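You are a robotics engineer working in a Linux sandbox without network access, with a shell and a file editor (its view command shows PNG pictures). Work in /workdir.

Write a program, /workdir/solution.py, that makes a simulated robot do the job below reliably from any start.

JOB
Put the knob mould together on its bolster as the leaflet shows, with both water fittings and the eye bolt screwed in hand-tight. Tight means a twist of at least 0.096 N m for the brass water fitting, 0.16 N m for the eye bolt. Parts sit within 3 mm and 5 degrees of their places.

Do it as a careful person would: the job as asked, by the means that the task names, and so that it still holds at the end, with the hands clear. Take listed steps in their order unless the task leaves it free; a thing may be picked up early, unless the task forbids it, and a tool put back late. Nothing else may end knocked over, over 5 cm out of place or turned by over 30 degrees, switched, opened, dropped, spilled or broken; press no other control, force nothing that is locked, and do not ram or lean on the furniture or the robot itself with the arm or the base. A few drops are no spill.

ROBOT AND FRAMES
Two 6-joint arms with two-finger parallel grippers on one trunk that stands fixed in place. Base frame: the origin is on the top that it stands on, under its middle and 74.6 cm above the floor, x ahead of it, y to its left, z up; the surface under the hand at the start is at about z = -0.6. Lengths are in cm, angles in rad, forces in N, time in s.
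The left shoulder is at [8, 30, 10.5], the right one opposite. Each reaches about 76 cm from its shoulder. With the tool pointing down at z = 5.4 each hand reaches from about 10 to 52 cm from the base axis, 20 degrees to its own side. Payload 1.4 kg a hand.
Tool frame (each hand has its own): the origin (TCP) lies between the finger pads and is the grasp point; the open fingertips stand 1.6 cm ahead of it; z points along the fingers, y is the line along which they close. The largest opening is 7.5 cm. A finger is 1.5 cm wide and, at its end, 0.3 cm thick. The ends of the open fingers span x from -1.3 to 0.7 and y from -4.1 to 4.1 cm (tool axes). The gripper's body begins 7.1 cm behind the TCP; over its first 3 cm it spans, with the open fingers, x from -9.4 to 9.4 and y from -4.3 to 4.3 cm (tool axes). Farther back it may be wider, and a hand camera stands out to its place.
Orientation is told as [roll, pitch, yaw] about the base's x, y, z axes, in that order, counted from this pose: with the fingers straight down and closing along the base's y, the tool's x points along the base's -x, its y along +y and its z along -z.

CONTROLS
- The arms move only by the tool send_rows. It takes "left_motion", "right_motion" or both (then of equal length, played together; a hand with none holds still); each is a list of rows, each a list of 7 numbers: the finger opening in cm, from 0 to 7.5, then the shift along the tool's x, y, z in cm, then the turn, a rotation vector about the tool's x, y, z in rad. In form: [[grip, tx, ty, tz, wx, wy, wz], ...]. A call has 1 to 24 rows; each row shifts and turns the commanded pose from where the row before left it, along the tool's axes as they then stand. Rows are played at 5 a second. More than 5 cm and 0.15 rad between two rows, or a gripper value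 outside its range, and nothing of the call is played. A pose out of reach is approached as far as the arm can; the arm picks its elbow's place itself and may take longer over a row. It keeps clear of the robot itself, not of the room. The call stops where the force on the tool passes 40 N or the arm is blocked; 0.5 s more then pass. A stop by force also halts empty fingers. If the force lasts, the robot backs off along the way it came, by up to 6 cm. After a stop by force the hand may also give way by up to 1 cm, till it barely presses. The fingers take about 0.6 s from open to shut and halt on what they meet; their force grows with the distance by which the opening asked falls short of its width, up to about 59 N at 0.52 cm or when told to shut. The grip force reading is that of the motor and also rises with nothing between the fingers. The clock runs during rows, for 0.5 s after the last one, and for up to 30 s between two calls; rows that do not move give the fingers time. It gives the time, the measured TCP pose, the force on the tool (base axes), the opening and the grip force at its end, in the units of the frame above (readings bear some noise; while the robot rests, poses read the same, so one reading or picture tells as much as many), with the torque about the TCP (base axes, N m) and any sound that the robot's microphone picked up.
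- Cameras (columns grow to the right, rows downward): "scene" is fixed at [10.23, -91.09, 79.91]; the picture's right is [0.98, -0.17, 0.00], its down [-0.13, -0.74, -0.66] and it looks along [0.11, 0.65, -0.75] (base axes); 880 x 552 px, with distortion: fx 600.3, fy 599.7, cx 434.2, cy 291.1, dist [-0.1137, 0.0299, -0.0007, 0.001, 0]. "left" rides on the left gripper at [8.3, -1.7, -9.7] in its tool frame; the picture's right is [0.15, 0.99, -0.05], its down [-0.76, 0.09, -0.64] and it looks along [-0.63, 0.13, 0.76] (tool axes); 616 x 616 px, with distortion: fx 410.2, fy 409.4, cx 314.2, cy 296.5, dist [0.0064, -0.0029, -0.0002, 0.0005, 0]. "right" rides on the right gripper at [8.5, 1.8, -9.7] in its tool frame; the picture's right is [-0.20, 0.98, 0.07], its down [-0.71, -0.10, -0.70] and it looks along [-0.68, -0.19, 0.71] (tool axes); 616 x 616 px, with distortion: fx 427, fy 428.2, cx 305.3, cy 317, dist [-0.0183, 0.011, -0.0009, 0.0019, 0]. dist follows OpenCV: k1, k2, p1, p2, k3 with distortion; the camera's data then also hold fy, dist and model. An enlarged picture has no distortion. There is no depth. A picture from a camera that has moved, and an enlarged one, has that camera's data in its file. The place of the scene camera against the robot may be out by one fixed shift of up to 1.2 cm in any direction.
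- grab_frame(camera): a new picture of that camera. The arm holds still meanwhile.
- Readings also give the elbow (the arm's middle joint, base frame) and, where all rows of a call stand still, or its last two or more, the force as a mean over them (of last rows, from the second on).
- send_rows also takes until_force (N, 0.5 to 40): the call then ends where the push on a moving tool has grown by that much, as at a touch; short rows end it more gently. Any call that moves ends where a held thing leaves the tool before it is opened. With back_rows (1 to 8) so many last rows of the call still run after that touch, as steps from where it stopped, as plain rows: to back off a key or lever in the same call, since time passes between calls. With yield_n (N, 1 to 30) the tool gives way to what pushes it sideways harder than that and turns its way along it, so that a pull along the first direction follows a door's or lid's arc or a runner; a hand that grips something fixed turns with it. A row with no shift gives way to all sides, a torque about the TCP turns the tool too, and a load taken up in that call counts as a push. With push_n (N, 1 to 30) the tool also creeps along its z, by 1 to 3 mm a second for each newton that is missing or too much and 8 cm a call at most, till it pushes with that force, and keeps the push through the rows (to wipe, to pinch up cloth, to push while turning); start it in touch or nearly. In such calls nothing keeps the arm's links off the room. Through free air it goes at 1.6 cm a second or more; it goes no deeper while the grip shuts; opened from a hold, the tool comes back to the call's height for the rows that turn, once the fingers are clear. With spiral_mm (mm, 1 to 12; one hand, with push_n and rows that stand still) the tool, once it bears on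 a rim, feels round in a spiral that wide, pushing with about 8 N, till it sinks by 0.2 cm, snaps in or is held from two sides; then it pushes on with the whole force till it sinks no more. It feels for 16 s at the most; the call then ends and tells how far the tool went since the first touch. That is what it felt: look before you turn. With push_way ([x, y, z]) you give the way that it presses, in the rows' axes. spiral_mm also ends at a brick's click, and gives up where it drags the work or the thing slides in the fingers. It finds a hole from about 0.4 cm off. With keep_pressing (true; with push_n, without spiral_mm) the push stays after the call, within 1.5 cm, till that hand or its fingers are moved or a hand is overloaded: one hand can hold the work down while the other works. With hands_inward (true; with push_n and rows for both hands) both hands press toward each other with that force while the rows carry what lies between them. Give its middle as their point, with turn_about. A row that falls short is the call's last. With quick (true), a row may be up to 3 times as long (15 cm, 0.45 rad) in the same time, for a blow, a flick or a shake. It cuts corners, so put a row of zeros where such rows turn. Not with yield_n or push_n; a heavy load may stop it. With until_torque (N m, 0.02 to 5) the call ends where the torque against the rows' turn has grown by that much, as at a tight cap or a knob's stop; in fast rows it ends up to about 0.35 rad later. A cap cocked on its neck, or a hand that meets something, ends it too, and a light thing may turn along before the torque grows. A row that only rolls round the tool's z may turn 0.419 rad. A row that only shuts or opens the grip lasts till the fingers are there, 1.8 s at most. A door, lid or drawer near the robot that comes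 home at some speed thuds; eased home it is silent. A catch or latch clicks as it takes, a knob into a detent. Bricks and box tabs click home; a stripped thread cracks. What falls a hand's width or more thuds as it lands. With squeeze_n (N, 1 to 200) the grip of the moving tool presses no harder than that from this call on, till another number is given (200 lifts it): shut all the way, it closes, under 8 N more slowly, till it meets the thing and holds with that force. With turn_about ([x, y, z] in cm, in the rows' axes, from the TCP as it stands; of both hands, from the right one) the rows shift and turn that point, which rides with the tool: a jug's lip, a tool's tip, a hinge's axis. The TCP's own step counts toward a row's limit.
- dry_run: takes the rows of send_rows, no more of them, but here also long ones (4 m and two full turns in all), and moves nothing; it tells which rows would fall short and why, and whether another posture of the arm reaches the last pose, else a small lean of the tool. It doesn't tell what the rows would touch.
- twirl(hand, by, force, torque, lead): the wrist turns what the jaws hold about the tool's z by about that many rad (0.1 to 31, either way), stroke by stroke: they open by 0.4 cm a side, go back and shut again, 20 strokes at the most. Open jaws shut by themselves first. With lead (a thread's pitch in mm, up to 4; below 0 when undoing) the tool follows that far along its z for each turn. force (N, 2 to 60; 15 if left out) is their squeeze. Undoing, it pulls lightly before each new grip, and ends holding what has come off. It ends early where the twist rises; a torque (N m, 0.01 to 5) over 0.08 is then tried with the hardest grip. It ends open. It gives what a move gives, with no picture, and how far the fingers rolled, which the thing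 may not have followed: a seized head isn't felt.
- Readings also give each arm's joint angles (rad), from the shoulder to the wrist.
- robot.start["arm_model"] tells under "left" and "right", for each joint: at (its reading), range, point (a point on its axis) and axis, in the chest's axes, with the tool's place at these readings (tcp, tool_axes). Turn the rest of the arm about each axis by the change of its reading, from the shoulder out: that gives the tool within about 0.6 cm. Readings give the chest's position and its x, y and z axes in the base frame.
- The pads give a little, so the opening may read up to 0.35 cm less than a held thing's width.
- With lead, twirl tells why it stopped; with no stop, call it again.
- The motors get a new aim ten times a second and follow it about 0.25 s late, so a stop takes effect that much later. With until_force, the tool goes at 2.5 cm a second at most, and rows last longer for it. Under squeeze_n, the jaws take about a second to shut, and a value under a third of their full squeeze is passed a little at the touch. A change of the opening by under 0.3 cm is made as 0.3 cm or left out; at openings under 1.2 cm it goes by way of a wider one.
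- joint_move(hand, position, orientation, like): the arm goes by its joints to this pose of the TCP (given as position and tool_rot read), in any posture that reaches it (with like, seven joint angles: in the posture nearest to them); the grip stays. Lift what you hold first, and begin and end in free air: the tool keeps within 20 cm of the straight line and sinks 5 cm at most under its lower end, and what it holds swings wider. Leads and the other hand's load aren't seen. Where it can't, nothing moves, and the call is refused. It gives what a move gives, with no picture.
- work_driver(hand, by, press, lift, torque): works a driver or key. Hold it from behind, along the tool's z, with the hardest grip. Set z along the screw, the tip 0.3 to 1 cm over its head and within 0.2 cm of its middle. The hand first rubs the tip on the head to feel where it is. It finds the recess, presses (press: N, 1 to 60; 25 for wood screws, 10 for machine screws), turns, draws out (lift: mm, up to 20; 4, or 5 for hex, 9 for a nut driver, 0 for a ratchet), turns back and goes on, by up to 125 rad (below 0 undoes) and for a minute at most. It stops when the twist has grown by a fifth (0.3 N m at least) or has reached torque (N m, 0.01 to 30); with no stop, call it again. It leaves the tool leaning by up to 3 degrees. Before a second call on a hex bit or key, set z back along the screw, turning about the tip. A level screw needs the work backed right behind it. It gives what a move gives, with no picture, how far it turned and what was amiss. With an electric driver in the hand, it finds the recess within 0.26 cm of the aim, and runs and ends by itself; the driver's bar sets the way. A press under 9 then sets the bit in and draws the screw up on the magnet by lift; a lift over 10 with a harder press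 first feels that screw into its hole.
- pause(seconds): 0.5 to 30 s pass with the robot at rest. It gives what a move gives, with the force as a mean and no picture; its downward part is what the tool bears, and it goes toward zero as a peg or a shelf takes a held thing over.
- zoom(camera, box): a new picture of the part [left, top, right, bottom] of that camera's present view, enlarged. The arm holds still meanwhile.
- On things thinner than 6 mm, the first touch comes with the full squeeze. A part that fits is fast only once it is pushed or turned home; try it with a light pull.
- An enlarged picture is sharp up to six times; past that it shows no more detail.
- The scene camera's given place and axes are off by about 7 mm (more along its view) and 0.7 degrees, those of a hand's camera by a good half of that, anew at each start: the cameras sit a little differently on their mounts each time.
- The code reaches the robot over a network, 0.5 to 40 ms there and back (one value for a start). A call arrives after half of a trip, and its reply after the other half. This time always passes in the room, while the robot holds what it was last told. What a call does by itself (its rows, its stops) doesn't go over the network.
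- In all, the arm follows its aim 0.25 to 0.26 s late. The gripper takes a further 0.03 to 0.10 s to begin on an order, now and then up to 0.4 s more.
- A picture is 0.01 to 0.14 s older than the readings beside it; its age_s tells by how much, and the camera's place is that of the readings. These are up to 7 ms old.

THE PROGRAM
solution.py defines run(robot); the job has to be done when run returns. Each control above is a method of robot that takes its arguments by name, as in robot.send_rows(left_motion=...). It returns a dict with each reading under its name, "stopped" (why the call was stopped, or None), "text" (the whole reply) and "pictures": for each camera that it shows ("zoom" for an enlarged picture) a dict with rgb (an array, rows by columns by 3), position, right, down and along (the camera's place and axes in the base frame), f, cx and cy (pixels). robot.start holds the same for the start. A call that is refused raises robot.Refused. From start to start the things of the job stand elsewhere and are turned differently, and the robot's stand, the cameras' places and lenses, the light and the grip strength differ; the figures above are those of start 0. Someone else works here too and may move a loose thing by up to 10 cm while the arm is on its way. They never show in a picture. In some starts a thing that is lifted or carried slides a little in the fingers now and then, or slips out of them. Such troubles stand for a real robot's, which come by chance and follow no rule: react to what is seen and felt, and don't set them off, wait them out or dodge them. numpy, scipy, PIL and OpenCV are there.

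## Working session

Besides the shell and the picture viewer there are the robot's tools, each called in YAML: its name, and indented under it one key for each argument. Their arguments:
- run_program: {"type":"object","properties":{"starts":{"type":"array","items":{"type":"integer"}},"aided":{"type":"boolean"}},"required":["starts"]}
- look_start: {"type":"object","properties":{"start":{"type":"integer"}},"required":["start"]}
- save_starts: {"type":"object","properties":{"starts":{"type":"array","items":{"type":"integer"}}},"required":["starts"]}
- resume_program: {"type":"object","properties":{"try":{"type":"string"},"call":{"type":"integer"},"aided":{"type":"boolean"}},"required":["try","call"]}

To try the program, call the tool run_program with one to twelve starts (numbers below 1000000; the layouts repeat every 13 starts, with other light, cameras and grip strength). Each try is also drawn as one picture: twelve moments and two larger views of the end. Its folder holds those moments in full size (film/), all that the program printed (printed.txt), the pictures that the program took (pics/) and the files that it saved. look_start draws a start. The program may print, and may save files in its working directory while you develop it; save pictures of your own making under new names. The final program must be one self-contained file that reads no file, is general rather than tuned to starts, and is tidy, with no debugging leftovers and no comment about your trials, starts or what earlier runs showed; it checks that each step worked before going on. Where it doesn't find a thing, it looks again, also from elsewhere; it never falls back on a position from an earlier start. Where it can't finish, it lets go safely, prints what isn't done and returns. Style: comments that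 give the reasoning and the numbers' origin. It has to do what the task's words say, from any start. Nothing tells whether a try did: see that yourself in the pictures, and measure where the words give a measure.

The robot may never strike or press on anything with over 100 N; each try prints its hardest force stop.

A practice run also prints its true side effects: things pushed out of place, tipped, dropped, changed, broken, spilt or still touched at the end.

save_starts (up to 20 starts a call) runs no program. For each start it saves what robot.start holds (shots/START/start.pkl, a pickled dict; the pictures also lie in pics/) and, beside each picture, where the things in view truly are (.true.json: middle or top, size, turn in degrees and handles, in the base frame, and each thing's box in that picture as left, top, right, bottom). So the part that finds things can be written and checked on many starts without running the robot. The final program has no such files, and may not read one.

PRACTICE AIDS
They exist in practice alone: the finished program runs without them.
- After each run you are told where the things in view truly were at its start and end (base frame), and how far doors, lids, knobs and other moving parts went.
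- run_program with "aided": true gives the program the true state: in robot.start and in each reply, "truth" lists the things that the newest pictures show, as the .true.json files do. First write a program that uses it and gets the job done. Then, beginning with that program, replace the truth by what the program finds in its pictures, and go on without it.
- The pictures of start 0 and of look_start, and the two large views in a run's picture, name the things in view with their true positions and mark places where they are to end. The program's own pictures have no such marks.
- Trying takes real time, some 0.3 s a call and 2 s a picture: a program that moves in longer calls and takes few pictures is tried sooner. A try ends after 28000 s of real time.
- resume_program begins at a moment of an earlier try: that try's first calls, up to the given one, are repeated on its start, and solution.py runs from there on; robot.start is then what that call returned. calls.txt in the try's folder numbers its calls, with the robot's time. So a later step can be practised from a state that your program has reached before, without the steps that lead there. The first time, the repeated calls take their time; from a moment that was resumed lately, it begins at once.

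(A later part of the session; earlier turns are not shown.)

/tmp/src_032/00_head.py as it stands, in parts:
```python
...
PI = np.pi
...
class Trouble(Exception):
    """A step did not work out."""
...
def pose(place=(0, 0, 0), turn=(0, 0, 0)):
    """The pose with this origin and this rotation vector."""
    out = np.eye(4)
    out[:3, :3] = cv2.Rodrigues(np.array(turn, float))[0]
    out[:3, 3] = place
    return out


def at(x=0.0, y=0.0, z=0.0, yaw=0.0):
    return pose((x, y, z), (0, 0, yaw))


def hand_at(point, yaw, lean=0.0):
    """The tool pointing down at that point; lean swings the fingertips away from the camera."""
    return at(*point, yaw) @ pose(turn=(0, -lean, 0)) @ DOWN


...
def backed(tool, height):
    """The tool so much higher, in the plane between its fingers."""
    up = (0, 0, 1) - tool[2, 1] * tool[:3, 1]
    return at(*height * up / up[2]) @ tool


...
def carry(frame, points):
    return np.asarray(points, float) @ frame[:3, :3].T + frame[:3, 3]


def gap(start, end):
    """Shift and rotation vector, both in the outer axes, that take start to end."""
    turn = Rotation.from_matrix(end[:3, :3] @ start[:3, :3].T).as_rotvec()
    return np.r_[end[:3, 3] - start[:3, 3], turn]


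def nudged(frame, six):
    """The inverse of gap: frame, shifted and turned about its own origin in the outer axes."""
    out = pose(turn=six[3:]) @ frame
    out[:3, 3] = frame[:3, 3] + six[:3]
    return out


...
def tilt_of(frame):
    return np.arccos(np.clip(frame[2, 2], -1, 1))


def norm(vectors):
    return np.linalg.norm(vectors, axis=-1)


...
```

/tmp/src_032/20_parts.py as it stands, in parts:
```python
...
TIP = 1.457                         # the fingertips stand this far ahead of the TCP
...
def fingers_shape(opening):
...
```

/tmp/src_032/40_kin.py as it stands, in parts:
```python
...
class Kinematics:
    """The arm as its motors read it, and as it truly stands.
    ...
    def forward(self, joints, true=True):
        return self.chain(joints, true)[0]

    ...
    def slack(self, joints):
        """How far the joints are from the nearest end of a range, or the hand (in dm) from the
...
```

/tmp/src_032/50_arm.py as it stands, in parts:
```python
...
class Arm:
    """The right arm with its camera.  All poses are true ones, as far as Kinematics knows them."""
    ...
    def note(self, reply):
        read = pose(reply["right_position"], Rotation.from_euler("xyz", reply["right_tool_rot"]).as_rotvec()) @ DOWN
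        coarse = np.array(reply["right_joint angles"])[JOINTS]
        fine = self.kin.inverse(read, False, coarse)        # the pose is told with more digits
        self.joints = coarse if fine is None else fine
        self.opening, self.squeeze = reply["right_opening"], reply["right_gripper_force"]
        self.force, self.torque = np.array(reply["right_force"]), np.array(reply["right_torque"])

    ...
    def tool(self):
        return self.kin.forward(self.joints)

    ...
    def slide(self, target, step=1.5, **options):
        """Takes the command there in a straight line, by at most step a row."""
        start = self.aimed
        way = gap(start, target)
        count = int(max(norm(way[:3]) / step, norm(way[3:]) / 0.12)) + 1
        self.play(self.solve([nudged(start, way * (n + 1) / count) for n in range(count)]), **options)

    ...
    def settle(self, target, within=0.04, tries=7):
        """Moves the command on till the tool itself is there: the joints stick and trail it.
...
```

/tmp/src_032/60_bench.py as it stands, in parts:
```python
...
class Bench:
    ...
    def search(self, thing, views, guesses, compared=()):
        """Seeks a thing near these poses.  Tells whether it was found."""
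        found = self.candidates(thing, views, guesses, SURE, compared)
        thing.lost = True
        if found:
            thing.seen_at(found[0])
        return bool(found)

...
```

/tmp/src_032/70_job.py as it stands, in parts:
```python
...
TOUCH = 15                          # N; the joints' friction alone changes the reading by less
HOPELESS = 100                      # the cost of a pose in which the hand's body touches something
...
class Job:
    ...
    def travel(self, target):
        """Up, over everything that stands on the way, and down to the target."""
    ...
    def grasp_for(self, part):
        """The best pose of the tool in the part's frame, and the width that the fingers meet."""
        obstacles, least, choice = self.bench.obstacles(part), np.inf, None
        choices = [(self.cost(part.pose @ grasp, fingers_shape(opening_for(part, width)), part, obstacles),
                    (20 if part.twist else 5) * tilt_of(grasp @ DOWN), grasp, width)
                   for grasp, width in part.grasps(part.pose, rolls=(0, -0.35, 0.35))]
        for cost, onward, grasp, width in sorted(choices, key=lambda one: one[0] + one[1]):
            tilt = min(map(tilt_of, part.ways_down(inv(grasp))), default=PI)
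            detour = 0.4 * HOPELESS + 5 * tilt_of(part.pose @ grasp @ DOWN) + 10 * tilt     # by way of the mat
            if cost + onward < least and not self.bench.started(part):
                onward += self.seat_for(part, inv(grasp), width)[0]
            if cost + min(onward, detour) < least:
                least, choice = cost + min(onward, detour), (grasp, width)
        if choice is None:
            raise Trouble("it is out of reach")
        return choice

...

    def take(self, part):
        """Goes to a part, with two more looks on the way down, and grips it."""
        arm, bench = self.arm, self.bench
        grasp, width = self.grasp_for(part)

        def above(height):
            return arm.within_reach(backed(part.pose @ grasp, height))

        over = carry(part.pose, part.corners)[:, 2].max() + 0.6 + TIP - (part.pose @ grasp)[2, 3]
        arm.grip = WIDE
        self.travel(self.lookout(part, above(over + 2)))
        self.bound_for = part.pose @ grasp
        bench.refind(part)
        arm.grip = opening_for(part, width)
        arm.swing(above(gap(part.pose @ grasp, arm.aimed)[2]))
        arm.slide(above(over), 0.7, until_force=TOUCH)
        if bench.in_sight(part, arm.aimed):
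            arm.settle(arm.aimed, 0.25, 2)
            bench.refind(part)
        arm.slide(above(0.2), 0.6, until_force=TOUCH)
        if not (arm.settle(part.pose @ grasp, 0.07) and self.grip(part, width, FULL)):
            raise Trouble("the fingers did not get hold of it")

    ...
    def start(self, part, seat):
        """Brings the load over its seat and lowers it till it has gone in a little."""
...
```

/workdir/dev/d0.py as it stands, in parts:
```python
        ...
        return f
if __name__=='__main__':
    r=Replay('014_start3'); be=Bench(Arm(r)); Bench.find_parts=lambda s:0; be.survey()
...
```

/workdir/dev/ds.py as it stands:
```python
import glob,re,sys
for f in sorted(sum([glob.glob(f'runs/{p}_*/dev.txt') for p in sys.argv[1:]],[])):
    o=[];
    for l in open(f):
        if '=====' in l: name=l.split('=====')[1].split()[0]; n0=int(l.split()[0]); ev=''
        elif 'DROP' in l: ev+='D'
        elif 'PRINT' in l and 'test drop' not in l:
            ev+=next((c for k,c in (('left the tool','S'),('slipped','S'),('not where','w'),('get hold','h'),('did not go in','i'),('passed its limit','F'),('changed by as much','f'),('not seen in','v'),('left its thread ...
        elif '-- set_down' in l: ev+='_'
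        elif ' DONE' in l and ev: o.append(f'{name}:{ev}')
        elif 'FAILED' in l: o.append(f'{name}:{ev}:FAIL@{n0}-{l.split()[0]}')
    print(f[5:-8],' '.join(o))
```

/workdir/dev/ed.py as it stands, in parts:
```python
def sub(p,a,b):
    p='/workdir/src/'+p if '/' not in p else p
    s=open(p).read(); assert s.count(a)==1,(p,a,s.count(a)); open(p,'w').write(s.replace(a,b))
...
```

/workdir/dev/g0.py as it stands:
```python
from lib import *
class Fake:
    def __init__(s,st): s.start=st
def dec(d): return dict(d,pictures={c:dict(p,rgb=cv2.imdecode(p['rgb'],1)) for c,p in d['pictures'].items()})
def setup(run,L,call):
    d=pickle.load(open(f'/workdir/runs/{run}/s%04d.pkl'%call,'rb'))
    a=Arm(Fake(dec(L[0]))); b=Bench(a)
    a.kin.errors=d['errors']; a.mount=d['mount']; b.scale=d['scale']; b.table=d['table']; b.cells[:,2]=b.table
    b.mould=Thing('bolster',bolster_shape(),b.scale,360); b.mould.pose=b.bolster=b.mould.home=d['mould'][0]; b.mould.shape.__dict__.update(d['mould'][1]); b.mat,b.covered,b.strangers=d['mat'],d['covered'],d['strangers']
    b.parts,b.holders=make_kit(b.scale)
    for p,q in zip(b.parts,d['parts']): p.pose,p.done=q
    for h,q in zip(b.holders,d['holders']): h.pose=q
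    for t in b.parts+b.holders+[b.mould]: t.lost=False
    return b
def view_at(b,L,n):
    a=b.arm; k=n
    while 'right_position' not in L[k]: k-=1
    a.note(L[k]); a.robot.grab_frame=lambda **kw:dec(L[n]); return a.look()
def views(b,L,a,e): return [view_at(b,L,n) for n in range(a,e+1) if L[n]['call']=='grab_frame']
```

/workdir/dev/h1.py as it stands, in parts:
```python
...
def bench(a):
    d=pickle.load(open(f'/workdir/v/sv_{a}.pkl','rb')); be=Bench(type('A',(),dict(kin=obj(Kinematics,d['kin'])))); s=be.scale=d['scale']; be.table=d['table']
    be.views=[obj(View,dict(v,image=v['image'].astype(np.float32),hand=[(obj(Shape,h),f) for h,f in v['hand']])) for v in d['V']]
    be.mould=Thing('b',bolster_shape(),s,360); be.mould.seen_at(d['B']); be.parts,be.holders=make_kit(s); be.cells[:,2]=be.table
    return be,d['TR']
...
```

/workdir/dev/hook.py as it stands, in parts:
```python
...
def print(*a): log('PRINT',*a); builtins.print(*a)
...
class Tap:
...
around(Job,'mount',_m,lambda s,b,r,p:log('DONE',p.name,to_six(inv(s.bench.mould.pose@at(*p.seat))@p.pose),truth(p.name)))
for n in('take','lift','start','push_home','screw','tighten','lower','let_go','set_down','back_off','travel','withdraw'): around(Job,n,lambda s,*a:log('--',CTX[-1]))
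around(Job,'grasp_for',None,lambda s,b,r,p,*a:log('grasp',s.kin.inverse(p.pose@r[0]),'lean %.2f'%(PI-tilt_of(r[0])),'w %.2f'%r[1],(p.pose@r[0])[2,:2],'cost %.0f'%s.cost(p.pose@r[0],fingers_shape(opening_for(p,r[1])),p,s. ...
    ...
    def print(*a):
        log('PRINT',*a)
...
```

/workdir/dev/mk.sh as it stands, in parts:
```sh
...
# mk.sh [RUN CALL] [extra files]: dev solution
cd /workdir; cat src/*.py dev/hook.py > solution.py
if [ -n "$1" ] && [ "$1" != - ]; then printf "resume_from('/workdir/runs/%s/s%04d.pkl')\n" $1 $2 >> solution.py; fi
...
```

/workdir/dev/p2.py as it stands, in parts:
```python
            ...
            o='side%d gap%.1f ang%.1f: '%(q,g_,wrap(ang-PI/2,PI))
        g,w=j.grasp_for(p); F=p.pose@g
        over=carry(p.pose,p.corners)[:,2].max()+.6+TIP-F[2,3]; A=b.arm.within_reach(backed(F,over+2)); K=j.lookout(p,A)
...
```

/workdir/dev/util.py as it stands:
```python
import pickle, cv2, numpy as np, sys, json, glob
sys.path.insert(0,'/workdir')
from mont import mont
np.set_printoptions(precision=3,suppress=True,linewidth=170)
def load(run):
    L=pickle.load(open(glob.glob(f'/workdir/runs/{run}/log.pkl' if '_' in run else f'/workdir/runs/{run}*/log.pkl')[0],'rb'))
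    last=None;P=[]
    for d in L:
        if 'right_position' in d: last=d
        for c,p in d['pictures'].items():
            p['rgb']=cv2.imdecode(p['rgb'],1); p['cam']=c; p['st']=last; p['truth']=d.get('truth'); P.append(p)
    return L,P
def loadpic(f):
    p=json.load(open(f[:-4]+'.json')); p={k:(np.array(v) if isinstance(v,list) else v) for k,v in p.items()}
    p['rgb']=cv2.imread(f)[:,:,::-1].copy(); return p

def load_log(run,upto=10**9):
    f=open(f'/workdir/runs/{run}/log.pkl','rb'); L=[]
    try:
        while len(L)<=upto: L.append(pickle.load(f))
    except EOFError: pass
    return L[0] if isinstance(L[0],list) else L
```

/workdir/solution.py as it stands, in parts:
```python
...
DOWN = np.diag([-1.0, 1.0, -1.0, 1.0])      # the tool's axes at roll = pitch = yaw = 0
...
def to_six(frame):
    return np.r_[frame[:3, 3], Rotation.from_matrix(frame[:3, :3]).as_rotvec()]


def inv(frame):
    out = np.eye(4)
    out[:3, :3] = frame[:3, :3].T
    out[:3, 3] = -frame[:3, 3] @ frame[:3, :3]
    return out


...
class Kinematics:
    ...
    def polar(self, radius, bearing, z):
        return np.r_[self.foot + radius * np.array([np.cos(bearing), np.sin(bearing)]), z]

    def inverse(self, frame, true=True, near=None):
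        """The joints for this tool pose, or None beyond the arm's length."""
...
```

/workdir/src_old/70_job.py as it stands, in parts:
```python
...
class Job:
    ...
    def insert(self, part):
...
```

View /workdir/v/a.png

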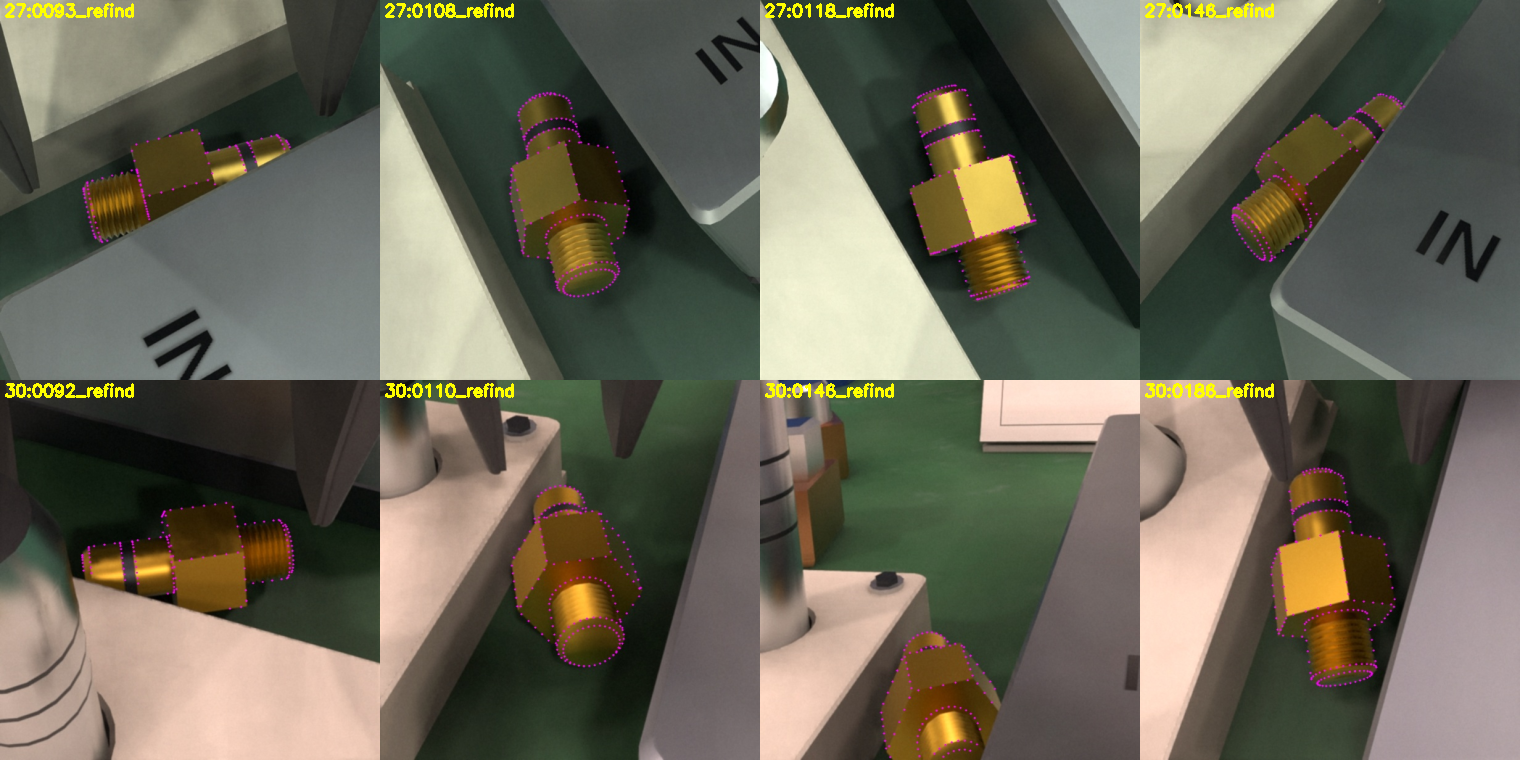

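```bash
cd /workdir; python - <<'E'
import sys; sys.path.insert(0,'dev')
from ed import *
sub('70_job.py',"    def take(self, part):",'''    def sweep(self, part):
        """Pushes a lying part into the open with the nearly shut fingers, if there is room for that."""
        arm, obstacles, fingers, strokes = self.arm, self.bench.obstacles(part), fingers_shape(0.3), []
        spot = np.r_[carry(part.pose, part.middle)[:2], carry(part.pose, part.corners)[:, 2].min() + 0.4]
        steps = np.arange(0, 14, 0.25)
        for line in (at(*spot, way) for way in np.arange(0, 2 * PI, 0.08)):
            rooms = norm(carry(line, np.outer(steps, (1, 0, 0)))[:, None, :2] - obstacles[:, :2]).min(1)
            out = np.argmax(rooms > 3.5)
            if out and rooms[:out].min() > 0.55:
                for yaw, roll in product((0, PI), (0, -0.2, 0.2)):
                    frames = [line @ pose((x - part.radius, 0, 0), (roll, 0, 0)) @ hand_at((0, 0, TIP), yaw)
                              for x in np.linspace(-2, steps[out], 5)]
                    costs = [self.cost(frame, fingers, part, obstacles) for frame in frames]
                    # Once they are down, the fingers may rub along a wall.
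                    strokes.append((costs[0] + 0.5 * max(costs) + 0.3 * steps[out], frames[0], frames[-1]))
        cost, first, last = min(strokes, key=lambda one: one[0], default=(np.inf, None, None))
        if cost < HOPELESS / 2:
            arm.grip = 0.3
            self.travel(backed(first, 6))
            arm.slide(first, 0.6, until_force=TOUCH)
            arm.settle(first, 0.1)
            part.lost = True
            arm.slide(nudged(last, gap(first, arm.aimed)), 0.5, until_force=TOUCH)
            raise Trouble("it had to be pushed out of a gap")

    def take(self, part):''')
sub('70_job.py','''        grasp, width = self.grasp_for(part)

        def above''','''        grasp, width, cost = self.grasp_for(part)
        if cost > HOPELESS / 2 and tilt_of(part.pose) > 0.5:
            self.sweep(part)

        def above''')
sub('70_job.py',"cost + min(onward, detour), (grasp, width)","cost + min(onward, detour), (grasp, width, cost)")
sub('70_job.py','''"""The best pose of the tool in the part's frame, and the width that the fingers meet."""''','''"""The best pose of the tool in the part's frame, the width that the fingers meet, and the cost there."""''')
sub('dev/hook.py',"for n in('take',","for n in('sweep','take',")
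sub('dev/ds.py',"('together','')","('pushed out','P'),('together','')")
E
sed -i 's/g,w=j.grasp_for(p)/g,w,_=j.grasp_for(p)/' dev/p1.py dev/p2.py
rm -rf /tmp/src_033; cp -r src /tmp/src_033; dev/mk.sh - - "drop_test(['IN','OUT','thin'],near=3.5,only=True)"
```

```text
(no output)
```

run_program:
  starts: [27,30,14,17]
  aided: true

```text
start 27: the program ran to its end; ended at 731 s after 439 calls; force stops 0; side effects: km bolster is still touched; picture: runs/033_start27/film.png
truly, at the start (base frame, cm): thick guide pillar middle [25.8, -5.3, 2.9], turned -89.0 degrees; thin guide pillar middle [19.4, -5.4, 2.5], turned -89.0 degrees; round knob core middle [38.3, -2.0, 1.2], turned -85.0 degrees; oblong cap core middle [32.3, 0.2, 1.2], turned -36.0 degrees; cavity plate middle [19.6, -45.5, 0.7], turned -83.0 degrees; sprue bush middle [28.5, -36.6, 1.9], turned -89.0 degrees; locating ring middle [29.4, -50.0, -0.1], turned -76.0 degrees; brass water fitting middle [25.7, 1.1, 1.7], turned -89.0 degrees; brass water fitting middle [19.4, 1.0, 1.7], turned -89.0 degrees; eye bolt middle [28.6, -42.6, 4.0], turned -89.0 degrees; crate middle [37.2, 32.1, 2.7], turned -7.0 degrees; crate middle [34.4, -74.8, 2.7], turned -11.0 degrees; crate middle [65.4, 29.8, 5.2], turned -100.0 degrees; mould bolster middle [27.3, -21.1, 1.0], turned -89.0 degrees
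truly, at the end (base frame, cm): thick guide pillar middle [25.8, -5.3, 2.9], turned -89.0 degrees; thin guide pillar middle [19.4, -5.4, 2.5], turned -89.0 degrees; round knob core middle [38.3, -2.0, 1.2], turned -85.0 degrees; oblong cap core middle [32.3, 0.2, 1.2], turned -36.0 degrees; cavity plate middle [19.6, -45.5, 0.7], turned -83.0 degrees; sprue bush middle [28.5, -36.6, 1.9], turned -89.0 degrees; locating ring middle [29.4, -50.0, -0.1], turned -76.0 degrees; brass water fitting middle [25.5, -9.2, 0.1], turned -93.0 degrees; brass water fitting middle [21.7, -15.8, 4.1], turned -136.0 degrees; eye bolt middle [28.6, -42.6, 4.0], turned -89.0 degrees; crate middle [37.2, 32.1, 2.7], turned -7.0 degrees; mould bolster middle [27.3, -21.1, 1.0], turned -89.0 degrees; crate middle [65.4, 29.8, 5.2], turned -100.0 degrees; leaflet middle [56.6, -29.1, 12.7], turned -88.0 degrees
FAILED the OUT water fitting could not be seated
FAILED the thin pillar could not be seated

start 30: the program ran to its end; ended at 687 s after 403 calls; force stops 0; side effects: none; picture: runs/033_start30/film.png
truly, at the start (base frame, cm): thick guide pillar middle [26.3, -7.4, 3.5], turned -88.0 degrees; thin guide pillar middle [19.9, -7.5, 3.1], turned -88.0 degrees; round knob core middle [40.9, 0.3, 1.8], turned -53.0 degrees; oblong cap core middle [33.9, -2.9, 1.8], turned 11.0 degrees; cavity plate middle [17.4, -50.9, 1.3], turned -88.0 degrees; sprue bush middle [29.6, -38.6, 2.5], turned -88.0 degrees; locating ring middle [37.4, -53.0, 0.5], turned -107.0 degrees; brass water fitting middle [26.1, -1.0, 2.3], turned -88.0 degrees; brass water fitting middle [19.7, -1.2, 2.3], turned -88.0 degrees; eye bolt middle [29.8, -44.6, 4.6], turned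 -88.0 degrees; crate middle [37.5, 32.5, 3.5], turned 4.0 degrees; leaflet middle [52.4, -27.5, 12.7], turned -93.0 degrees; mould bolster middle [28.1, -23.1, 1.7], turned -88.0 degrees; crate middle [66.5, 25.2, 5.6], turned -80.0 degrees; crate middle [39.1, -72.1, 3.5], turned 179.0 degrees
truly, at the end (base frame, cm): thick guide pillar middle [26.3, -7.4, 3.5], turned -88.0 degrees; thin guide pillar middle [28.3, -29.3, 4.2], turned 178.0 degrees; round knob core middle [40.9, 0.3, 1.8], turned -53.0 degrees; oblong cap core middle [33.9, -2.9, 1.8], turned 11.0 degrees; cavity plate middle [17.4, -50.9, 1.3], turned -88.0 degrees; sprue bush middle [29.6, -38.6, 2.5], turned -88.0 degrees; locating ring middle [37.4, -53.0, 0.5], turned -107.0 degrees; brass water fitting middle [22.7, -28.6, 4.7], turned 80.0 degrees; brass water fitting middle [22.4, -18.0, 4.7], turned -25.0 degrees; eye bolt middle [29.8, -44.6, 4.6], turned -88.0 degrees; crate middle [37.5, 32.5, 3.5], turned 4.0 degrees; mould bolster middle [28.1, -23.1, 1.7], turned -88.0 degrees; leaflet middle [52.4, -27.5, 12.7], turned -93.0 degrees; crate middle [66.5, 25.2, 5.6], turned -80.0 degrees

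start 14: the program ran to its end; ended at 745 s after 451 calls; force stops 0; side effects: none; picture: runs/033_start14/film.png
truly, at the start (base frame, cm): thick guide pillar middle [25.8, -5.3, 2.9], turned -89.0 degrees; thin guide pillar middle [19.4, -5.4, 2.5], turned -89.0 degrees; round knob core middle [38.3, -2.0, 1.2], turned -85.0 degrees; oblong cap core middle [32.3, 0.2, 1.2], turned -36.0 degrees; cavity plate middle [19.6, -45.5, 0.7], turned -83.0 degrees; sprue bush middle [28.5, -36.6, 1.9], turned -89.0 degrees; locating ring middle [29.4, -50.0, -0.1], turned -76.0 degrees; brass water fitting middle [25.7, 1.1, 1.7], turned -89.0 degrees; brass water fitting middle [19.4, 1.0, 1.7], turned -89.0 degrees; eye bolt middle [28.6, -42.6, 4.0], turned -89.0 degrees; crate middle [37.2, 32.1, 2.7], turned -7.0 degrees; crate middle [34.4, -74.8, 2.7], turned -11.0 degrees; crate middle [65.4, 29.8, 5.2], turned -100.0 degrees; mould bolster middle [27.3, -21.1, 1.0], turned -89.0 degrees
truly, at the end (base frame, cm): thick guide pillar middle [25.8, -5.3, 2.9], turned -89.0 degrees; thin guide pillar middle [27.4, -27.3, 3.6], turned 136.0 degrees; round knob core middle [38.3, -2.0, 1.2], turned -85.0 degrees; oblong cap core middle [32.3, 0.2, 1.2], turned -36.0 degrees; cavity plate middle [19.6, -45.5, 0.7], turned -83.0 degrees; sprue bush middle [28.5, -36.6, 1.9], turned -89.0 degrees; locating ring middle [29.4, -50.0, -0.1], turned -76.0 degrees; brass water fitting middle [21.7, -15.8, 4.2], turned 119.0 degrees; brass water fitting middle [21.8, -26.5, 4.2], turned 48.0 degrees; eye bolt middle [28.6, -42.6, 4.0], turned -89.0 degrees; crate middle [37.2, 32.1, 2.7], turned -7.0 degrees; mould bolster middle [27.3, -21.1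, 1.0], turned -89.0 degrees; crate middle [65.4, 29.8, 5.2], turned -100.0 degrees; leaflet middle [56.6, -29.1, 12.7], turned -88.0 degrees

start 17: the program ran to its end; ended at 852 s after 522 calls; force stops 0; side effects: none; picture: runs/033_start17/film.png
truly, at the start (base frame, cm): thick guide pillar middle [26.3, -7.4, 3.5], turned -88.0 degrees; thin guide pillar middle [19.9, -7.5, 3.1], turned -88.0 degrees; round knob core middle [40.9, 0.3, 1.8], turned -53.0 degrees; oblong cap core middle [33.9, -2.9, 1.8], turned 11.0 degrees; cavity plate middle [17.4, -50.9, 1.3], turned -88.0 degrees; sprue bush middle [29.6, -38.6, 2.5], turned -88.0 degrees; locating ring middle [37.4, -53.0, 0.5], turned -107.0 degrees; brass water fitting middle [26.1, -1.0, 2.3], turned -88.0 degrees; brass water fitting middle [19.7, -1.2, 2.3], turned -88.0 degrees; eye bolt middle [29.8, -44.6, 4.6], turned -88.0 degrees; crate middle [37.5, 32.5, 3.5], turned 4.0 degrees; leaflet middle [52.4, -27.5, 12.7], turned -93.0 degrees; mould bolster middle [28.1, -23.1, 1.7], turned -88.0 degrees; crate middle [66.5, 25.2, 5.6], turned -80.0 degrees; crate middle [39.1, -72.1, 3.5], turned 179.0 degrees
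truly, at the end (base frame, cm): thin guide pillar middle [28.3, -29.3, 4.2], turned 126.0 degrees; cavity plate middle [17.4, -50.9, 1.3], turned -88.0 degrees; sprue bush middle [29.6, -38.6, 2.5], turned -88.0 degrees; locating ring middle [37.4, -53.0, 0.5], turned -107.0 degrees; brass water fitting middle [22.4, -18.0, 4.7], turned -145.0 degrees; brass water fitting middle [22.7, -28.6, 4.7], turned 80.0 degrees; eye bolt middle [29.8, -44.6, 4.6], turned -88.0 degrees; crate middle [37.5, 32.5, 3.5], turned 4.0 degrees; mould bolster middle [28.1, -23.1, 1.7], turned -88.0 degrees; leaflet middle [52.4, -27.5, 12.7], turned -93.0 degrees; crate middle [66.5, 25.2, 5.6], turned -80.0 degrees
```

```bash
cd /workdir; python dev/ds.py 033; awk '/===== OUT/{f=1} f' runs/033_start27/dev.txt | grep -vE "^ *[0-9]+     at|!! (play|travel)" | cut -c1-170 | sed -n 14,62p; grep -B4 -A3 "PRINT.*reach" runs/032_start30/dev.txt | cut -c1-150 | head -40
```

```text
033_start14 IN:D OUT:Dff__S_ thin:D
033_start17 IN:D_w_ OUT:Dhhh thin:Drrrrrrr
033_start27 IN:D_f OUT:Dfffffhhhhhrrrrr:FAIL@219-423 thin:rrrrrrrrrrrrrrrr:FAIL@423-439
033_start30 IN:DPrrr_ OUT:D thin:D
 246 DROP at [25.338 -8.708 10.205]
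 246 !! start test drop
 246 PRINT The OUT water fitting: test drop.
 246 -- back_off
 250 LOCATE OUT water fitting
 267 cands [(24.1, -10.3, 0.4, 89)] 5 
 273 cands [(24.0, -10.2, 0.2, 91)] 1 {(24.1, -10.2, 0.1, 90), (21.0, -16.2, 4.1, 0)}
 273 search OUT water fitting [ 25.642 -11.027   0.209   0.947  -1.575  -1.552]
 273 -- take
 273 grasp [ 1.201 -0.153  2.564  0.475  2.372  1.782] lean 0.79 w 1.97 [-0.672  0.343] cost 78
 273 -- sweep
 273 -- travel
 277 refind None [ 0.162 -0.022 -0.05   0.002 -0.005  0.   ] share 0.76/117
 282 refind None [-0.206 -0.137 -0.087  0.002  0.015  0.005] share 0.52/173
 283    [send_rows] ["stopped in row 3 (right hand): the force on the tool changed by as much as was asked; the commanded pose now lies on the row's line, as far along as
 283 !! take stopped in row 3 (right hand): the force on the tool changed by as much as was asked; the commanded pose now lies on the row's line, as far along as the tool
 283 PRINT The OUT water fitting: stopped in row 3 (right hand): the force on the tool changed by as much as was asked; the commanded pose now lies on the row's line, as 
 283 -- back_off
 286 -- take
 286 grasp [ 1.191 -0.166  2.577  0.462  2.358  1.765] lean 0.79 w 1.97 [-0.664  0.343] cost 80
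 286 -- sweep
 286 -- travel
 290 refind None [ 0.248  0.186  0.078 -0.002 -0.014 -0.003] share 0.74/116
 295 refind None [-0.086 -0.225 -0.097  0.002  0.014 -0.   ] share 0.51/171
 296    [send_rows] ["stopped in row 3 (right hand): the force on the tool changed by as much as was asked; the commanded pose now lies on the row's line, as far along as
 296 !! take stopped in row 3 (right hand): the force on the tool changed by as much as was asked; the commanded pose now lies on the row's line, as far along as the tool
 296 PRINT The OUT water fitting: stopped in row 3 (right hand): the force on the tool changed by as much as was asked; the commanded pose now lies on the row's line, as 
 296 -- back_off
 299 -- take
 299 grasp [ 1.184 -0.164  2.576  0.457  2.357  1.76 ] lean 0.79 w 1.97 [-0.664  0.343] cost 100
 299 -- sweep
 299 -- travel
 303 refind None [ 0.149  0.219  0.087 -0.003 -0.014  0.002] share 0.74/113
 308 refind None [-0.094 -0.237 -0.101  0.003  0.015  0.001] share 0.53/177
 309    [send_rows] ["stopped in row 3 (right hand): the force on the tool changed by as much as was asked; the commanded pose now lies on the row's line, as far along as
 309 !! take stopped in row 3 (right hand): the force on the tool changed by as much as was asked; the commanded pose now lies on the row's line, as far along as the tool
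 309 PRINT The OUT water fitting: stopped in row 3 (right hand): the force on the tool changed by as much as was asked; the commanded pose now lies on the row's line, as 
 309 -- back_off
 312 -- take
 312 grasp [0.618 0.199 2.086 0.87  1.49  1.151] lean 1.64 w 2.10 [0.066 0.   ] cost 68
 312 -- sweep
 312 -- travel
 317 refind None [ 0.126  0.143  0.001 -0.003 -0.008 -0.003] share 0.45/239
 319    [send_rows] ["stopped in row 8 (right hand): the force on the tool changed by as much as was asked; the commanded pose now lies on the row's line, as far along as
 319 !! take stopped in row 8 (right hand): the force on the tool changed by as much as was asked; the commanded pose now lies on the row's line, as far along as the tool
 319 PRINT The OUT water fitting: stopped in row 8 (right hand): the force on the tool changed by as much as was asked; the commanded pose now lies on the row's line, as 
 319 -- back_off
 322 -- take
 322 grasp [ 0.89   0.093  2.172  0.88   1.43  -1.716] lean 1.71 w 2.10 [-0.124  0.   ] cost 70
 471    [send_rows] ["right hand out of reach, approached as far as the arm can: row 1 (row 1: the arm would meet the robot's body; short by 1.0 cm an
 471 !! play out of reach
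 471 !! travel out of reach
 471 !! start out of reach
 471 PRINT The OUT water fitting: out of reach.
 471 -- back_off
 473 -- lift
 474     lift 14.21 lead 0.15 F -0 0.84
--
 476 -- start
 476 -- travel
 477 !! travel the arm does not reach there
 477 !! start the arm does not reach there
 477 PRINT The OUT water fitting: the arm does not reach there.
 477 -- back_off
 478 -- lift
 479     lift 17.98 lead 0.10 F -1 0.84
--
 774 refind None [-0.045 -0.035  0.021 -0.013 -0.005 -0.   ] share 0.48/209
 775    [send_rows] ["right hand out of reach, approached as far as the arm can: row 1 (row 1: the arm would meet the robot's body; short by 0.5 cm an
 775 !! play out of reach
 775 !! take out of reach
 775 PRINT The thin pillar: out of reach.
 775 -- back_off
 776    [send_rows] ["right hand out of reach, approached as far as the arm can: row 1 (row 1: the arm would meet the robot's body; short by 1.1 cm an
 776 !! play out of reach
--
 783 refind None [-0.025  0.027  0.006 -0.019 -0.009  0.002] share 0.56/215
 784    [send_rows] ["right hand out of reach, approached as far as the arm can: row 3 (row 3: the arm would meet the robot's body; short by 0.4 cm an
 784 !! play out of reach
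 784 !! take out of reach
 784 PRINT The thin pillar: out of reach.
 784 -- back_off
 785    [send_rows] ["right hand out of reach, approached as far as the arm can: row 1 (row 1: the arm would meet the robot's body; short by 1.1 cm an
 785 !! play out of reach
```

```bash
cd /workdir; awk '$1>=405 && $1<=425' runs/033_start27/dev.txt | grep -vE "^ *[0-9]+     at" | cut -c1-210 | head -24; echo; grep -h "out of reach, appr" runs/03[23]*/dev.txt | cut -c1-260 | sed 's/.*(row/(row/' | cut -c1-130 | head -30; ls dev
```

```text
 407 refind None [-0.214 -0.237 -0.091  0.002  0.055  0.011] share 0.70/95
 417 !! take the fingers did not get hold of it
 417 PRINT The OUT water fitting: the fingers did not get hold of it.
 417 -- back_off
 418 !! back_off the arm does not reach there
 418 -- take
 418 grasp [ 1.276 -0.154  2.577  0.412  1.907 -1.316] lean 1.26 w 1.01 [ 0.274 -0.343] cost 78
 418 -- sweep
 418 -- travel
 418 !! travel the arm does not reach there
 418 !! take the arm does not reach there
 418 PRINT The OUT water fitting: the arm does not reach there.
 418 -- back_off
 419 !! back_off the arm does not reach there
 419 -- take
 419 grasp [0.675 0.534 1.703 1.262 1.559 1.231] lean 1.69 w 1.98 [ 0.128 -0.343] cost 79
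 419 -- sweep
 419 -- travel
 419 !! travel the arm does not reach there
 419 !! take the arm does not reach there
 419 PRINT The OUT water fitting: the arm does not reach there.
 419 -- back_off
 420 !! back_off the arm does not reach there
 420 -- take

(row 1: the arm would meet the robot's body; short by 1.0 cm and 0.0 rad)"]
(row 1: the arm would meet the robot's body; short by 0.5 cm and 0.0 rad)"]
(row 1: the arm would meet the robot's body; short by 1.1 cm and 0.0 rad)"]
(row 3: the arm would meet the robot's body; short by 0.4 cm and 0.0 rad)"]
(row 1: the arm would meet the robot's body; short by 1.1 cm and 0.0 rad)"]
(row 3: the arm would meet the robot's body; short by 0.6 cm and 0.0 rad)"]
(row 1: the arm would meet the robot's body; short by 1.0 cm and 0.0 rad)"]
(row 1: the arm would meet the robot's body; short by 0.4 cm and 0.0 rad)"]
(row 1: the arm would meet the robot's body; short by 1.1 cm and 0.0 rad)"]
(row 1: the arm would meet the robot's body; short by 0.4 cm and 0.0 rad)"]
(row 1: the arm would meet the robot's body; short by 1.1 cm and 0.0 rad)"]
(row 1: the arm would meet the robot's body; short by 0.5 cm and 0.0 rad)"]
(row 1: the arm would meet the robot's body; short by 1.1 cm and 0.0 rad)"]
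(row 2: the arm would meet the robot's body; short by 0.4 cm and 0.0 rad)"]
(row 1: the arm would meet the robot's body; short by 1.1 cm and 0.0 rad)"]
(row 1: the arm would meet the robot's body; short by 0.5 cm and 0.0 rad)"]
(row 1: the arm would meet the robot's body; short by 1.1 cm and 0.0 rad)"]
(row 2: the arm would meet the robot's body; short by 0.4 cm and 0.0 rad)"]
(row 1: the arm would meet the robot's body; short by 1.1 cm and 0.0 rad)"]
(row 1: the arm would meet the robot's body; short by 0.9 cm and 0.0 rad)"]
(row 1: the arm would meet the robot's body; short by 0.9 cm and 0.0 rad)"]
(row 1: the arm would meet the robot's body; short by 0.7 cm and 0.0 rad)"]
base0.py
base1.py
c1.pkl
c1.py
c2.pkl
c2.py
c3.py
c4.py
c5.py
cl.py
collect.py
d0.py
d1.py
d2.py
d3.py
ds.py
e1.py
e2.py
e3.py
e4.py
ed.py
f1.py
f2.pkl
f2.py
g0.py
g1.py
g2.py
g3.py
g4.py
g5.pkl
g5.py
g6.py
geo0.py
h0.py
h1.py
h2.py
h3.py
hook.py
k1.pkl
k1.py
k2.pkl
k2.py
k3.py
k4.py
k5.py
k6.py
l1.py
lay.json
lib.py
m1.py
m2.py
m3.py
mk.sh
mklay.py
ov.py
p1.py
p2.py
p3.py
q1.py
q2.py
r1.py
r2.py
r3.py
raw.py
sh.py
shp.py
st.py
t1.py
tq.py
tr.py
util.py
x0.py
x1.py
x2.py
```

```bash
cd /workdir/dev; cat lib.py | head -30; cat > b1.py <<'E'
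from g0 import *
import re,subprocess
np.set_printoptions(precision=2,suppress=True,linewidth=200)
runs=sorted({l.split('/')[3] for l in subprocess.run("grep -l \"robot's body\" /workdir/runs/0[23]*/dev.txt",shell=True,capture_output=True,text=True).stdout.split()})
OUT=[]
for run in runs:
    L=load_log(run); a=Arm(Fake(dec(L[0]))); last=None
    for n,d in enumerate(L):
        if "robot's body" in d.get('text',''):
            a.note(d); T=a.kin.forward(a.joints,False); OUT.append(a.joints)
            if last is None or np.abs(last-a.joints).max()>.15: print(run[:3],run[9:],n,a.joints,'slack %.2f'%a.kin.slack(a.joints),'tcp',T[:3,3].round(1),'cam',carry(T,(9,1.8,-11)).round(1),'elbow',np.round(d['right_elbow'])); last=a.joints
    del L
pickle.dump(OUT,open('b1.pkl','wb'))
L=load_log('033_start27'); a=Arm(Fake(dec(L[0]))); a.note(L[417]); print(a.joints,a.kin.slack(a.joints),a.kin.limits.T,a.kin.foot,a.tool[:3,3])
E
python b1.py | tail -32
```

```text
import glob
from util import *
for _f in sorted(glob.glob('/workdir/src/[0-9]*.py')): exec(compile(open(_f).read(),_f,'exec'))
def drawv(v,items,k=1,gain=1,others=()):
    im=cv2.resize(np.clip(v.image[:,:,::-1]*gain,0,255).astype(np.uint8),None,fx=k,fy=k,interpolation=cv2.INTER_CUBIC)
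    for sh,T in items:
        for u in v.project(carry(T,v.edges_of(sh,T,others)[:,:3])):
            cv2.circle(im,tuple(np.round(((u+.5)*k-.5)*8).astype(int).tolist()),7,(255,0,255),-1,cv2.LINE_AA,3)
    return im
def campose(p):
    T=np.eye(4);T[:3,:3]=Rotation.from_matrix(np.array([p['right'],p['down'],p['along']]).T).as_matrix();T[:3,3]=p['position'];return T
def toolpose(st,h='right'):
    T=np.eye(4);T[:3,:3]=Rotation.from_euler('xyz',st[h+'_tool_rot']).as_matrix();T=T@DOWN;T[:3,3]=st[h+'_position'];return T
def ba(make,g0,keys,groups,reaches,prior=.1,verbose=True):
    """groups: dict(T, T0, spread, views=[(view,arg)]) ; make(g,arg)->Shape"""
    g=dict(g0)
    for it,reach in enumerate(reaches):
        n0=len(keys);N=n0+6*len(groups);H=np.zeros((N,N));b=np.zeros(N);cache={};tot=[]
        H[:n0,:n0]=np.eye(n0)/prior**2;b[:n0]=[(g0[k]-g[k])/prior**2 for k in keys]
        for gi,G in enumerate(groups):
            idx=np.r_[:n0,n0+6*gi:n0+6*gi+6];T=G['T'];st=1/np.array(G['spread'])**2
            H[idx[n0:],idx[n0:]]+=st;b[idx[n0:]]-=st*to_six(inv(G['T0'])@T)
            for v,arg in G['views']:
                if arg not in cache:
                    sh=make(g,arg);D=[]
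                    for k in keys:
                        for e in(1e-5,-1e-5):
                            E=make({**g,k:g[k]+e},arg).edges
                            if E.shape==sh.edges.shape: break
                        D.append((E[:,:3]-sh.edges[:,:3])/e)
025 9 987 [1.38 0.13 1.78 1.22 1.72 1.13] slack 0.02 tcp [10.2 -1.1  9.7] cam [-0.5 -1.5 19.2] elbow [  7. -25.  37.]
025 9 997 [1.4  0.11 2.03 0.97 1.81 1.63] slack -0.00 tcp [10.7 -0.7  3.9] cam [-0.   3.2 12.5] elbow [  7. -25.  37.]
027 1 1144 [ 1.58  0.18  1.69  1.36  1.76 -0.78] slack -0.18 tcp [11.8 -3.2 12.4] cam [14.8 -9.8 24.7] elbow [  6. -23.  36.]
027 7 96 [ 1.42 -0.69  2.62  1.2   2.25 -1.53] slack -0.02 tcp [ 21.3 -21.9  10.4] cam [ 21.  -24.3  24.5] elbow [  4. -45.  31.]
027 7 846 [ 0.15 -1.13  2.6   0.64  2.08  0.2 ] slack 0.03 tcp [ 25.7 -34.5  15. ] cam [ 13.5 -27.8  11.8] elbow [-16. -33.  22.]
027 9 1351 [-0.08 -0.59  2.47  1.23  1.74  1.55] slack 0.06 tcp [ 19.1 -29.6   6.1] cam [ 21.4 -19.   15.5] elbow [ -7. -29.  32.]
027 9 1372 [-0.35 -0.53  2.5   1.16  1.57  1.28] slack 0.03 tcp [ 19.2 -30.4   5.2] cam [ 21.5 -21.4  16.2] elbow [ -5. -26.  33.]
027 9 1379 [-0.08 -0.59  2.47  1.24  1.74  1.56] slack 0.06 tcp [ 19.1 -29.6   6.1] cam [ 21.5 -19.   15.4] elbow [ -7. -29.  33.]
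027 9 1400 [-0.23 -0.57  2.48  1.21  1.66  1.41] slack 0.03 tcp [ 19.1 -30.3   6. ] cam [ 21.5 -20.4  16.1] elbow [ -6. -27.  33.]
027 9 1407 [-0.08 -0.59  2.48  1.23  1.74  1.55] slack 0.05 tcp [ 19.  -29.6   6. ] cam [ 21.4 -19.   15.3] elbow [ -7. -29.  33.]
029 27 827 [ 0.61 -1.06  2.77  0.61  2.01  0.43] slack 0.13 tcp [ 24.2 -23.9   7.3] cam [ 10.  -22.2   7. ] elbow [-11. -42.  23.]
029 27 910 [ 0.63 -0.94  2.59  0.62  2.02  0.19] slack 0.08 tcp [ 26.1 -23.5  12.1] cam [ 11.9 -24.1  11. ] elbow [-10. -41.  26.]
029 27 1094 [ 1.52 -0.1   2.49  0.68  2.41  1.52] slack -0.12 tcp [16.5 -8.7  1.2] cam [ 2.3 -6.6  1.9] elbow [  6. -31.  37.]
029 27 1117 [ 1.53 -0.11  2.49  0.83  2.43  1.52] slack -0.13 tcp [ 16.6 -11.6   1.8] cam [ 2.4 -9.6  1.9] elbow [  6. -31.  37.]
029 28 168 [ 0.92 -1.07  2.7   0.96  2.47  0.9 ] slack 0.10 tcp [ 22. -27.   9.] cam [  8.8 -21.7   7.2] elbow [ -7. -47.  23.]
029 30 180 [ 0.67 -1.05  2.6   0.98  2.29  0.75] slack 0.07 tcp [ 21.9 -28.5  10.5] cam [  9.  -22.4  10.2] elbow [-10. -43.  24.]
032 30 471 [ 0.76 -1.05  2.57  1.04  2.37  0.83] slack 0.08 tcp [ 21.7 -28.3  11.2] cam [  8.8 -22.2  10.4] elbow [ -9. -44.  24.]
032 30 775 [ 1.37 -0.71  2.73  0.65  2.18  0.83] slack 0.03 tcp [ 16.1 -14.5   3.5] cam [  2.4 -18.2   5.4] elbow [  3. -45.  31.]
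033 17 442 [ 1.3  -0.8   2.77  0.56  2.13  0.74] slack 0.10 tcp [ 17.1 -13.8   4.2] cam [  3.4 -17.8   5.4] elbow [  1. -46.  29.]
033 30 116 [ 0.79 -1.26  2.69  0.82  1.46  0.39] slack 0.03 tcp [ 14.8 -16.    9.8] cam [  2.5 -23.1  11.2] elbow [-10. -46.  19.]
[ 0.64  0.25  1.97  1.15  1.04 -2.04] 0.019838163831507494 [[-2.58 -1.54  0.03 -1.54  0.03 -2.06]
 [ 1.4   2.06  3.05  1.54  3.11  2.06]] [  6. -30.] [25.59 -9.19  2.46]
```

```bash
cd /workdir/dev; grep -l dry_run *.py /tmp/*.py 2>/dev/null; ls -la k*.pkl; cat k5.py | head -30; for r in ../runs/0[01]*; do if grep -q dry_run $r/calls.txt 2>/dev/null; then echo $r $(grep -c dry_run $r/calls.txt) $(ls $r | head -8); fi; done
```

```text
e1.py
x1.py
-rw-r--r-- 1 agent agent  45971549 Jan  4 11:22 k1.pkl
-rw-r--r-- 1 agent agent 100264018 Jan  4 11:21 k2.pkl
from lib import *
for st in (10,3,2):
    L=pickle.load(open(f'../runs/011_start{st}/log.pkl','rb')); K=Kinematics(L[0]); R=[]
    for d in L:
        if 'right_position' in d: last=d
        if d.get('tag')=='field':
            t=max((t for t in d['truth'] if 'brass' in t['name']),key=lambda t:t['centre'][2]); p=np.array(last['right_position']); az=K.bearing(p)
            R.append([round(az,1),round(norm(p[:2]-K.foot)/6)*6,*carry(at(yaw=-az),t['centre']-p),t['tilt']])
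    R=np.array(R); print(st)
    for az in sorted(set(R[:,0])):
        print('  ',az,' | '.join('%2d: %5.2f %5.2f %5.2f %d'%tuple(r[1:]) for r in sorted(R[R[:,0]==az].tolist(),key=lambda r:r[1])))
../runs/009_start0 1 calls.txt film film.png pics printed.txt solution.py
../runs/019_start0 58 calls.txt dev.txt film film.png pics printed.txt solution.py
```

```bash
cd /workdir; cat > dev/x3.py <<'E'
def run(robot):
    import pickle,re
    a=Arm(robot); k=a.kin; k.limits[0,1]=1.9; rs=np.random.RandomState(0); out=[]
    while len(out)<900:
        b=rs.uniform(-1.5,1.5) if rs.rand()<.4 else rs.uniform(-.3,1.4); T=at(*k.polar(rs.uniform(11,28),b,rs.uniform(1,15)),b+rs.uniform(-2,2))@pose(turn=(rs.choice([0,0,-.35,.35]),-rs.choice([0,rs.uniform(-.6,1.2)]),0))@DOWN
        q=k.inverse(T,False)
        if q is None or (q<k.limits[:,0]+.02).any() or (q>k.limits[:,1]-.02).any(): continue
        c=carry(T,(9,1.8,-11))
        if k.slack(q)>.25 and c[0]>7 or c[2]<2: continue
        mid=np.r_[np.clip(q[0],-.8,.6),.2,1.8,1.1,PI/2,q[5]]; path=[a.joints]+list(np.linspace(a.joints,mid,4)[1:])+list(mid+(q-mid)*np.linspace(0,1,22)[1:,None]**.6)
        F=[k.forward(j,False) for j in path]; rows=[[3.0,*to_six(inv(x)@y).tolist()] for x,y in zip(F,F[1:])]
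        try: t=robot.dry_run(right_motion=rows)['text']
        except robot.Refused as e: t='REF '+str(e)
        out.append((np.array(path),t))
    pickle.dump(out,open('dry.pkl','wb')); print(sum('body' in t for _,t in out))
E
cat src/*.py dev/x3.py > solution.py
```

```text
(no output)
```

run_program:
  starts: [8]
  aided: true

```text
start 8: the program ran to its end; ended at 13 s after 900 calls; force stops 0; side effects: none; picture: runs/034_start8/film.png
truly, at the start (base frame, cm): 
truly, at the end (base frame, cm): 
178
```

```bash
cd /workdir/dev; cat > b2.py <<'E'
from g0 import *
import re,collections
np.set_printoptions(precision=2,suppress=True,linewidth=200)
D=pickle.load(open('/workdir/runs/034_start8/dry.pkl','rb'))
print(collections.Counter(re.sub(r'[-\d.]+(, [-\d.]+)*','#',t)[:200] for _,t in D).most_common(5))
print([t for _,t in D if 'body' in t][:2])
E
python b2.py | cut -c1-1500
```

```text
[('every row is in reach', 722), ("right hand would fall short: row # (row #: the arm would meet the robot's body; short by # cm and # rad; no clear posture reaches the last pose from here; it does with the tool turned by [#] rad about", 136), ("right hand would fall short: row # (row #: the arm would meet the robot's body; short by # cm and # rad; no clear posture reaches the last pose from here)", 39), ("right hand would fall short: row # (row #: the arm would meet the robot's body; short by # cm and # rad; another posture of the arm reaches the last pose)", 3)]
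["right hand would fall short: row 20, 21, 22, 23, 24 (row 20: the arm would meet the robot's body; short by 0.5 cm and 0.017 rad; no clear posture reaches the last pose from here; it does with the tool turned by [-0.157, 0.209, 0.0] rad about the base axes)", "right hand would fall short: row 20, 21, 22, 23, 24 (row 20: the arm would meet the robot's body; short by 0.4 cm and 0.052 rad; no clear posture reaches the last pose from here; it does with the tool turned by [-0.157, -0.017, -0.209] rad about the base axes)"]
```

```bash
cd /workdir/dev; cat > b2.py <<'E'
from g0 import *
import re,collections
np.set_printoptions(precision=2,suppress=True,linewidth=200)
D=pickle.load(open('/workdir/runs/034_start8/dry.pkl','rb'))
k=Kinematics(pickle.load(open('/workdir/shots/8/start.pkl','rb'))); k.limits[0,1]=2.5
OK=[];BAD=[];EDGE=[]
for P,t in D:
    if 'body' in t:
        n=int(re.search(r'\(row (\d+)',t).group(1)); BAD+=[P[n]]; EDGE.append((P[n]+P[n-1])/2); OK+=[P[n-1]]
    else: OK+=[P[-1]]
if __name__=='__main__':
  import matplotlib; matplotlib.use('Agg'); import matplotlib.pyplot as plt
  f,ax=plt.subplots(1,3,figsize=(16,7))
  for Q,c in((OK,'g'),(EDGE,'r')):
    C=np.array([carry(k.forward(q,False),(9,1.8,-11)) for q in Q]); Q=np.array(Q)
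    ax[0].plot(C[:,0],C[:,1],c+'.',ms=3); ax[1].plot(norm(C[:,:2]-k.foot),C[:,2],c+'.',ms=3); ax[2].plot(Q[:,0],[k.slack(q) for q in Q],c+'.',ms=3)
  ax[0].set_aspect(1)
  for a in ax: a.grid()
  plt.tight_layout(); plt.savefig('/workdir/v/a.png',dpi=80)
E
python b2.py; python -c "
from b2 import *
print(k.points,k.zero)"
```

```text
[[  6.   -30.     6.43]
 [  8.   -29.98  10.52]
 [ 19.55 -29.9   34.26]
 [ 44.7  -29.73  36.07]
 [ 48.44 -29.71  28.57]
 [ 44.39 -29.72  25.15]] [0.01 0.45 1.29 1.43 1.57 0.01]Traceback (most recent call last):
  File "/workdir/dev/b2.py", line 12, in <module>
    import matplotlib; matplotlib.use('Agg'); import matplotlib.pyplot as plt
    ^^^^^^^^^^^^^^^^^
ModuleNotFoundError: No module named 'matplotlib'
```

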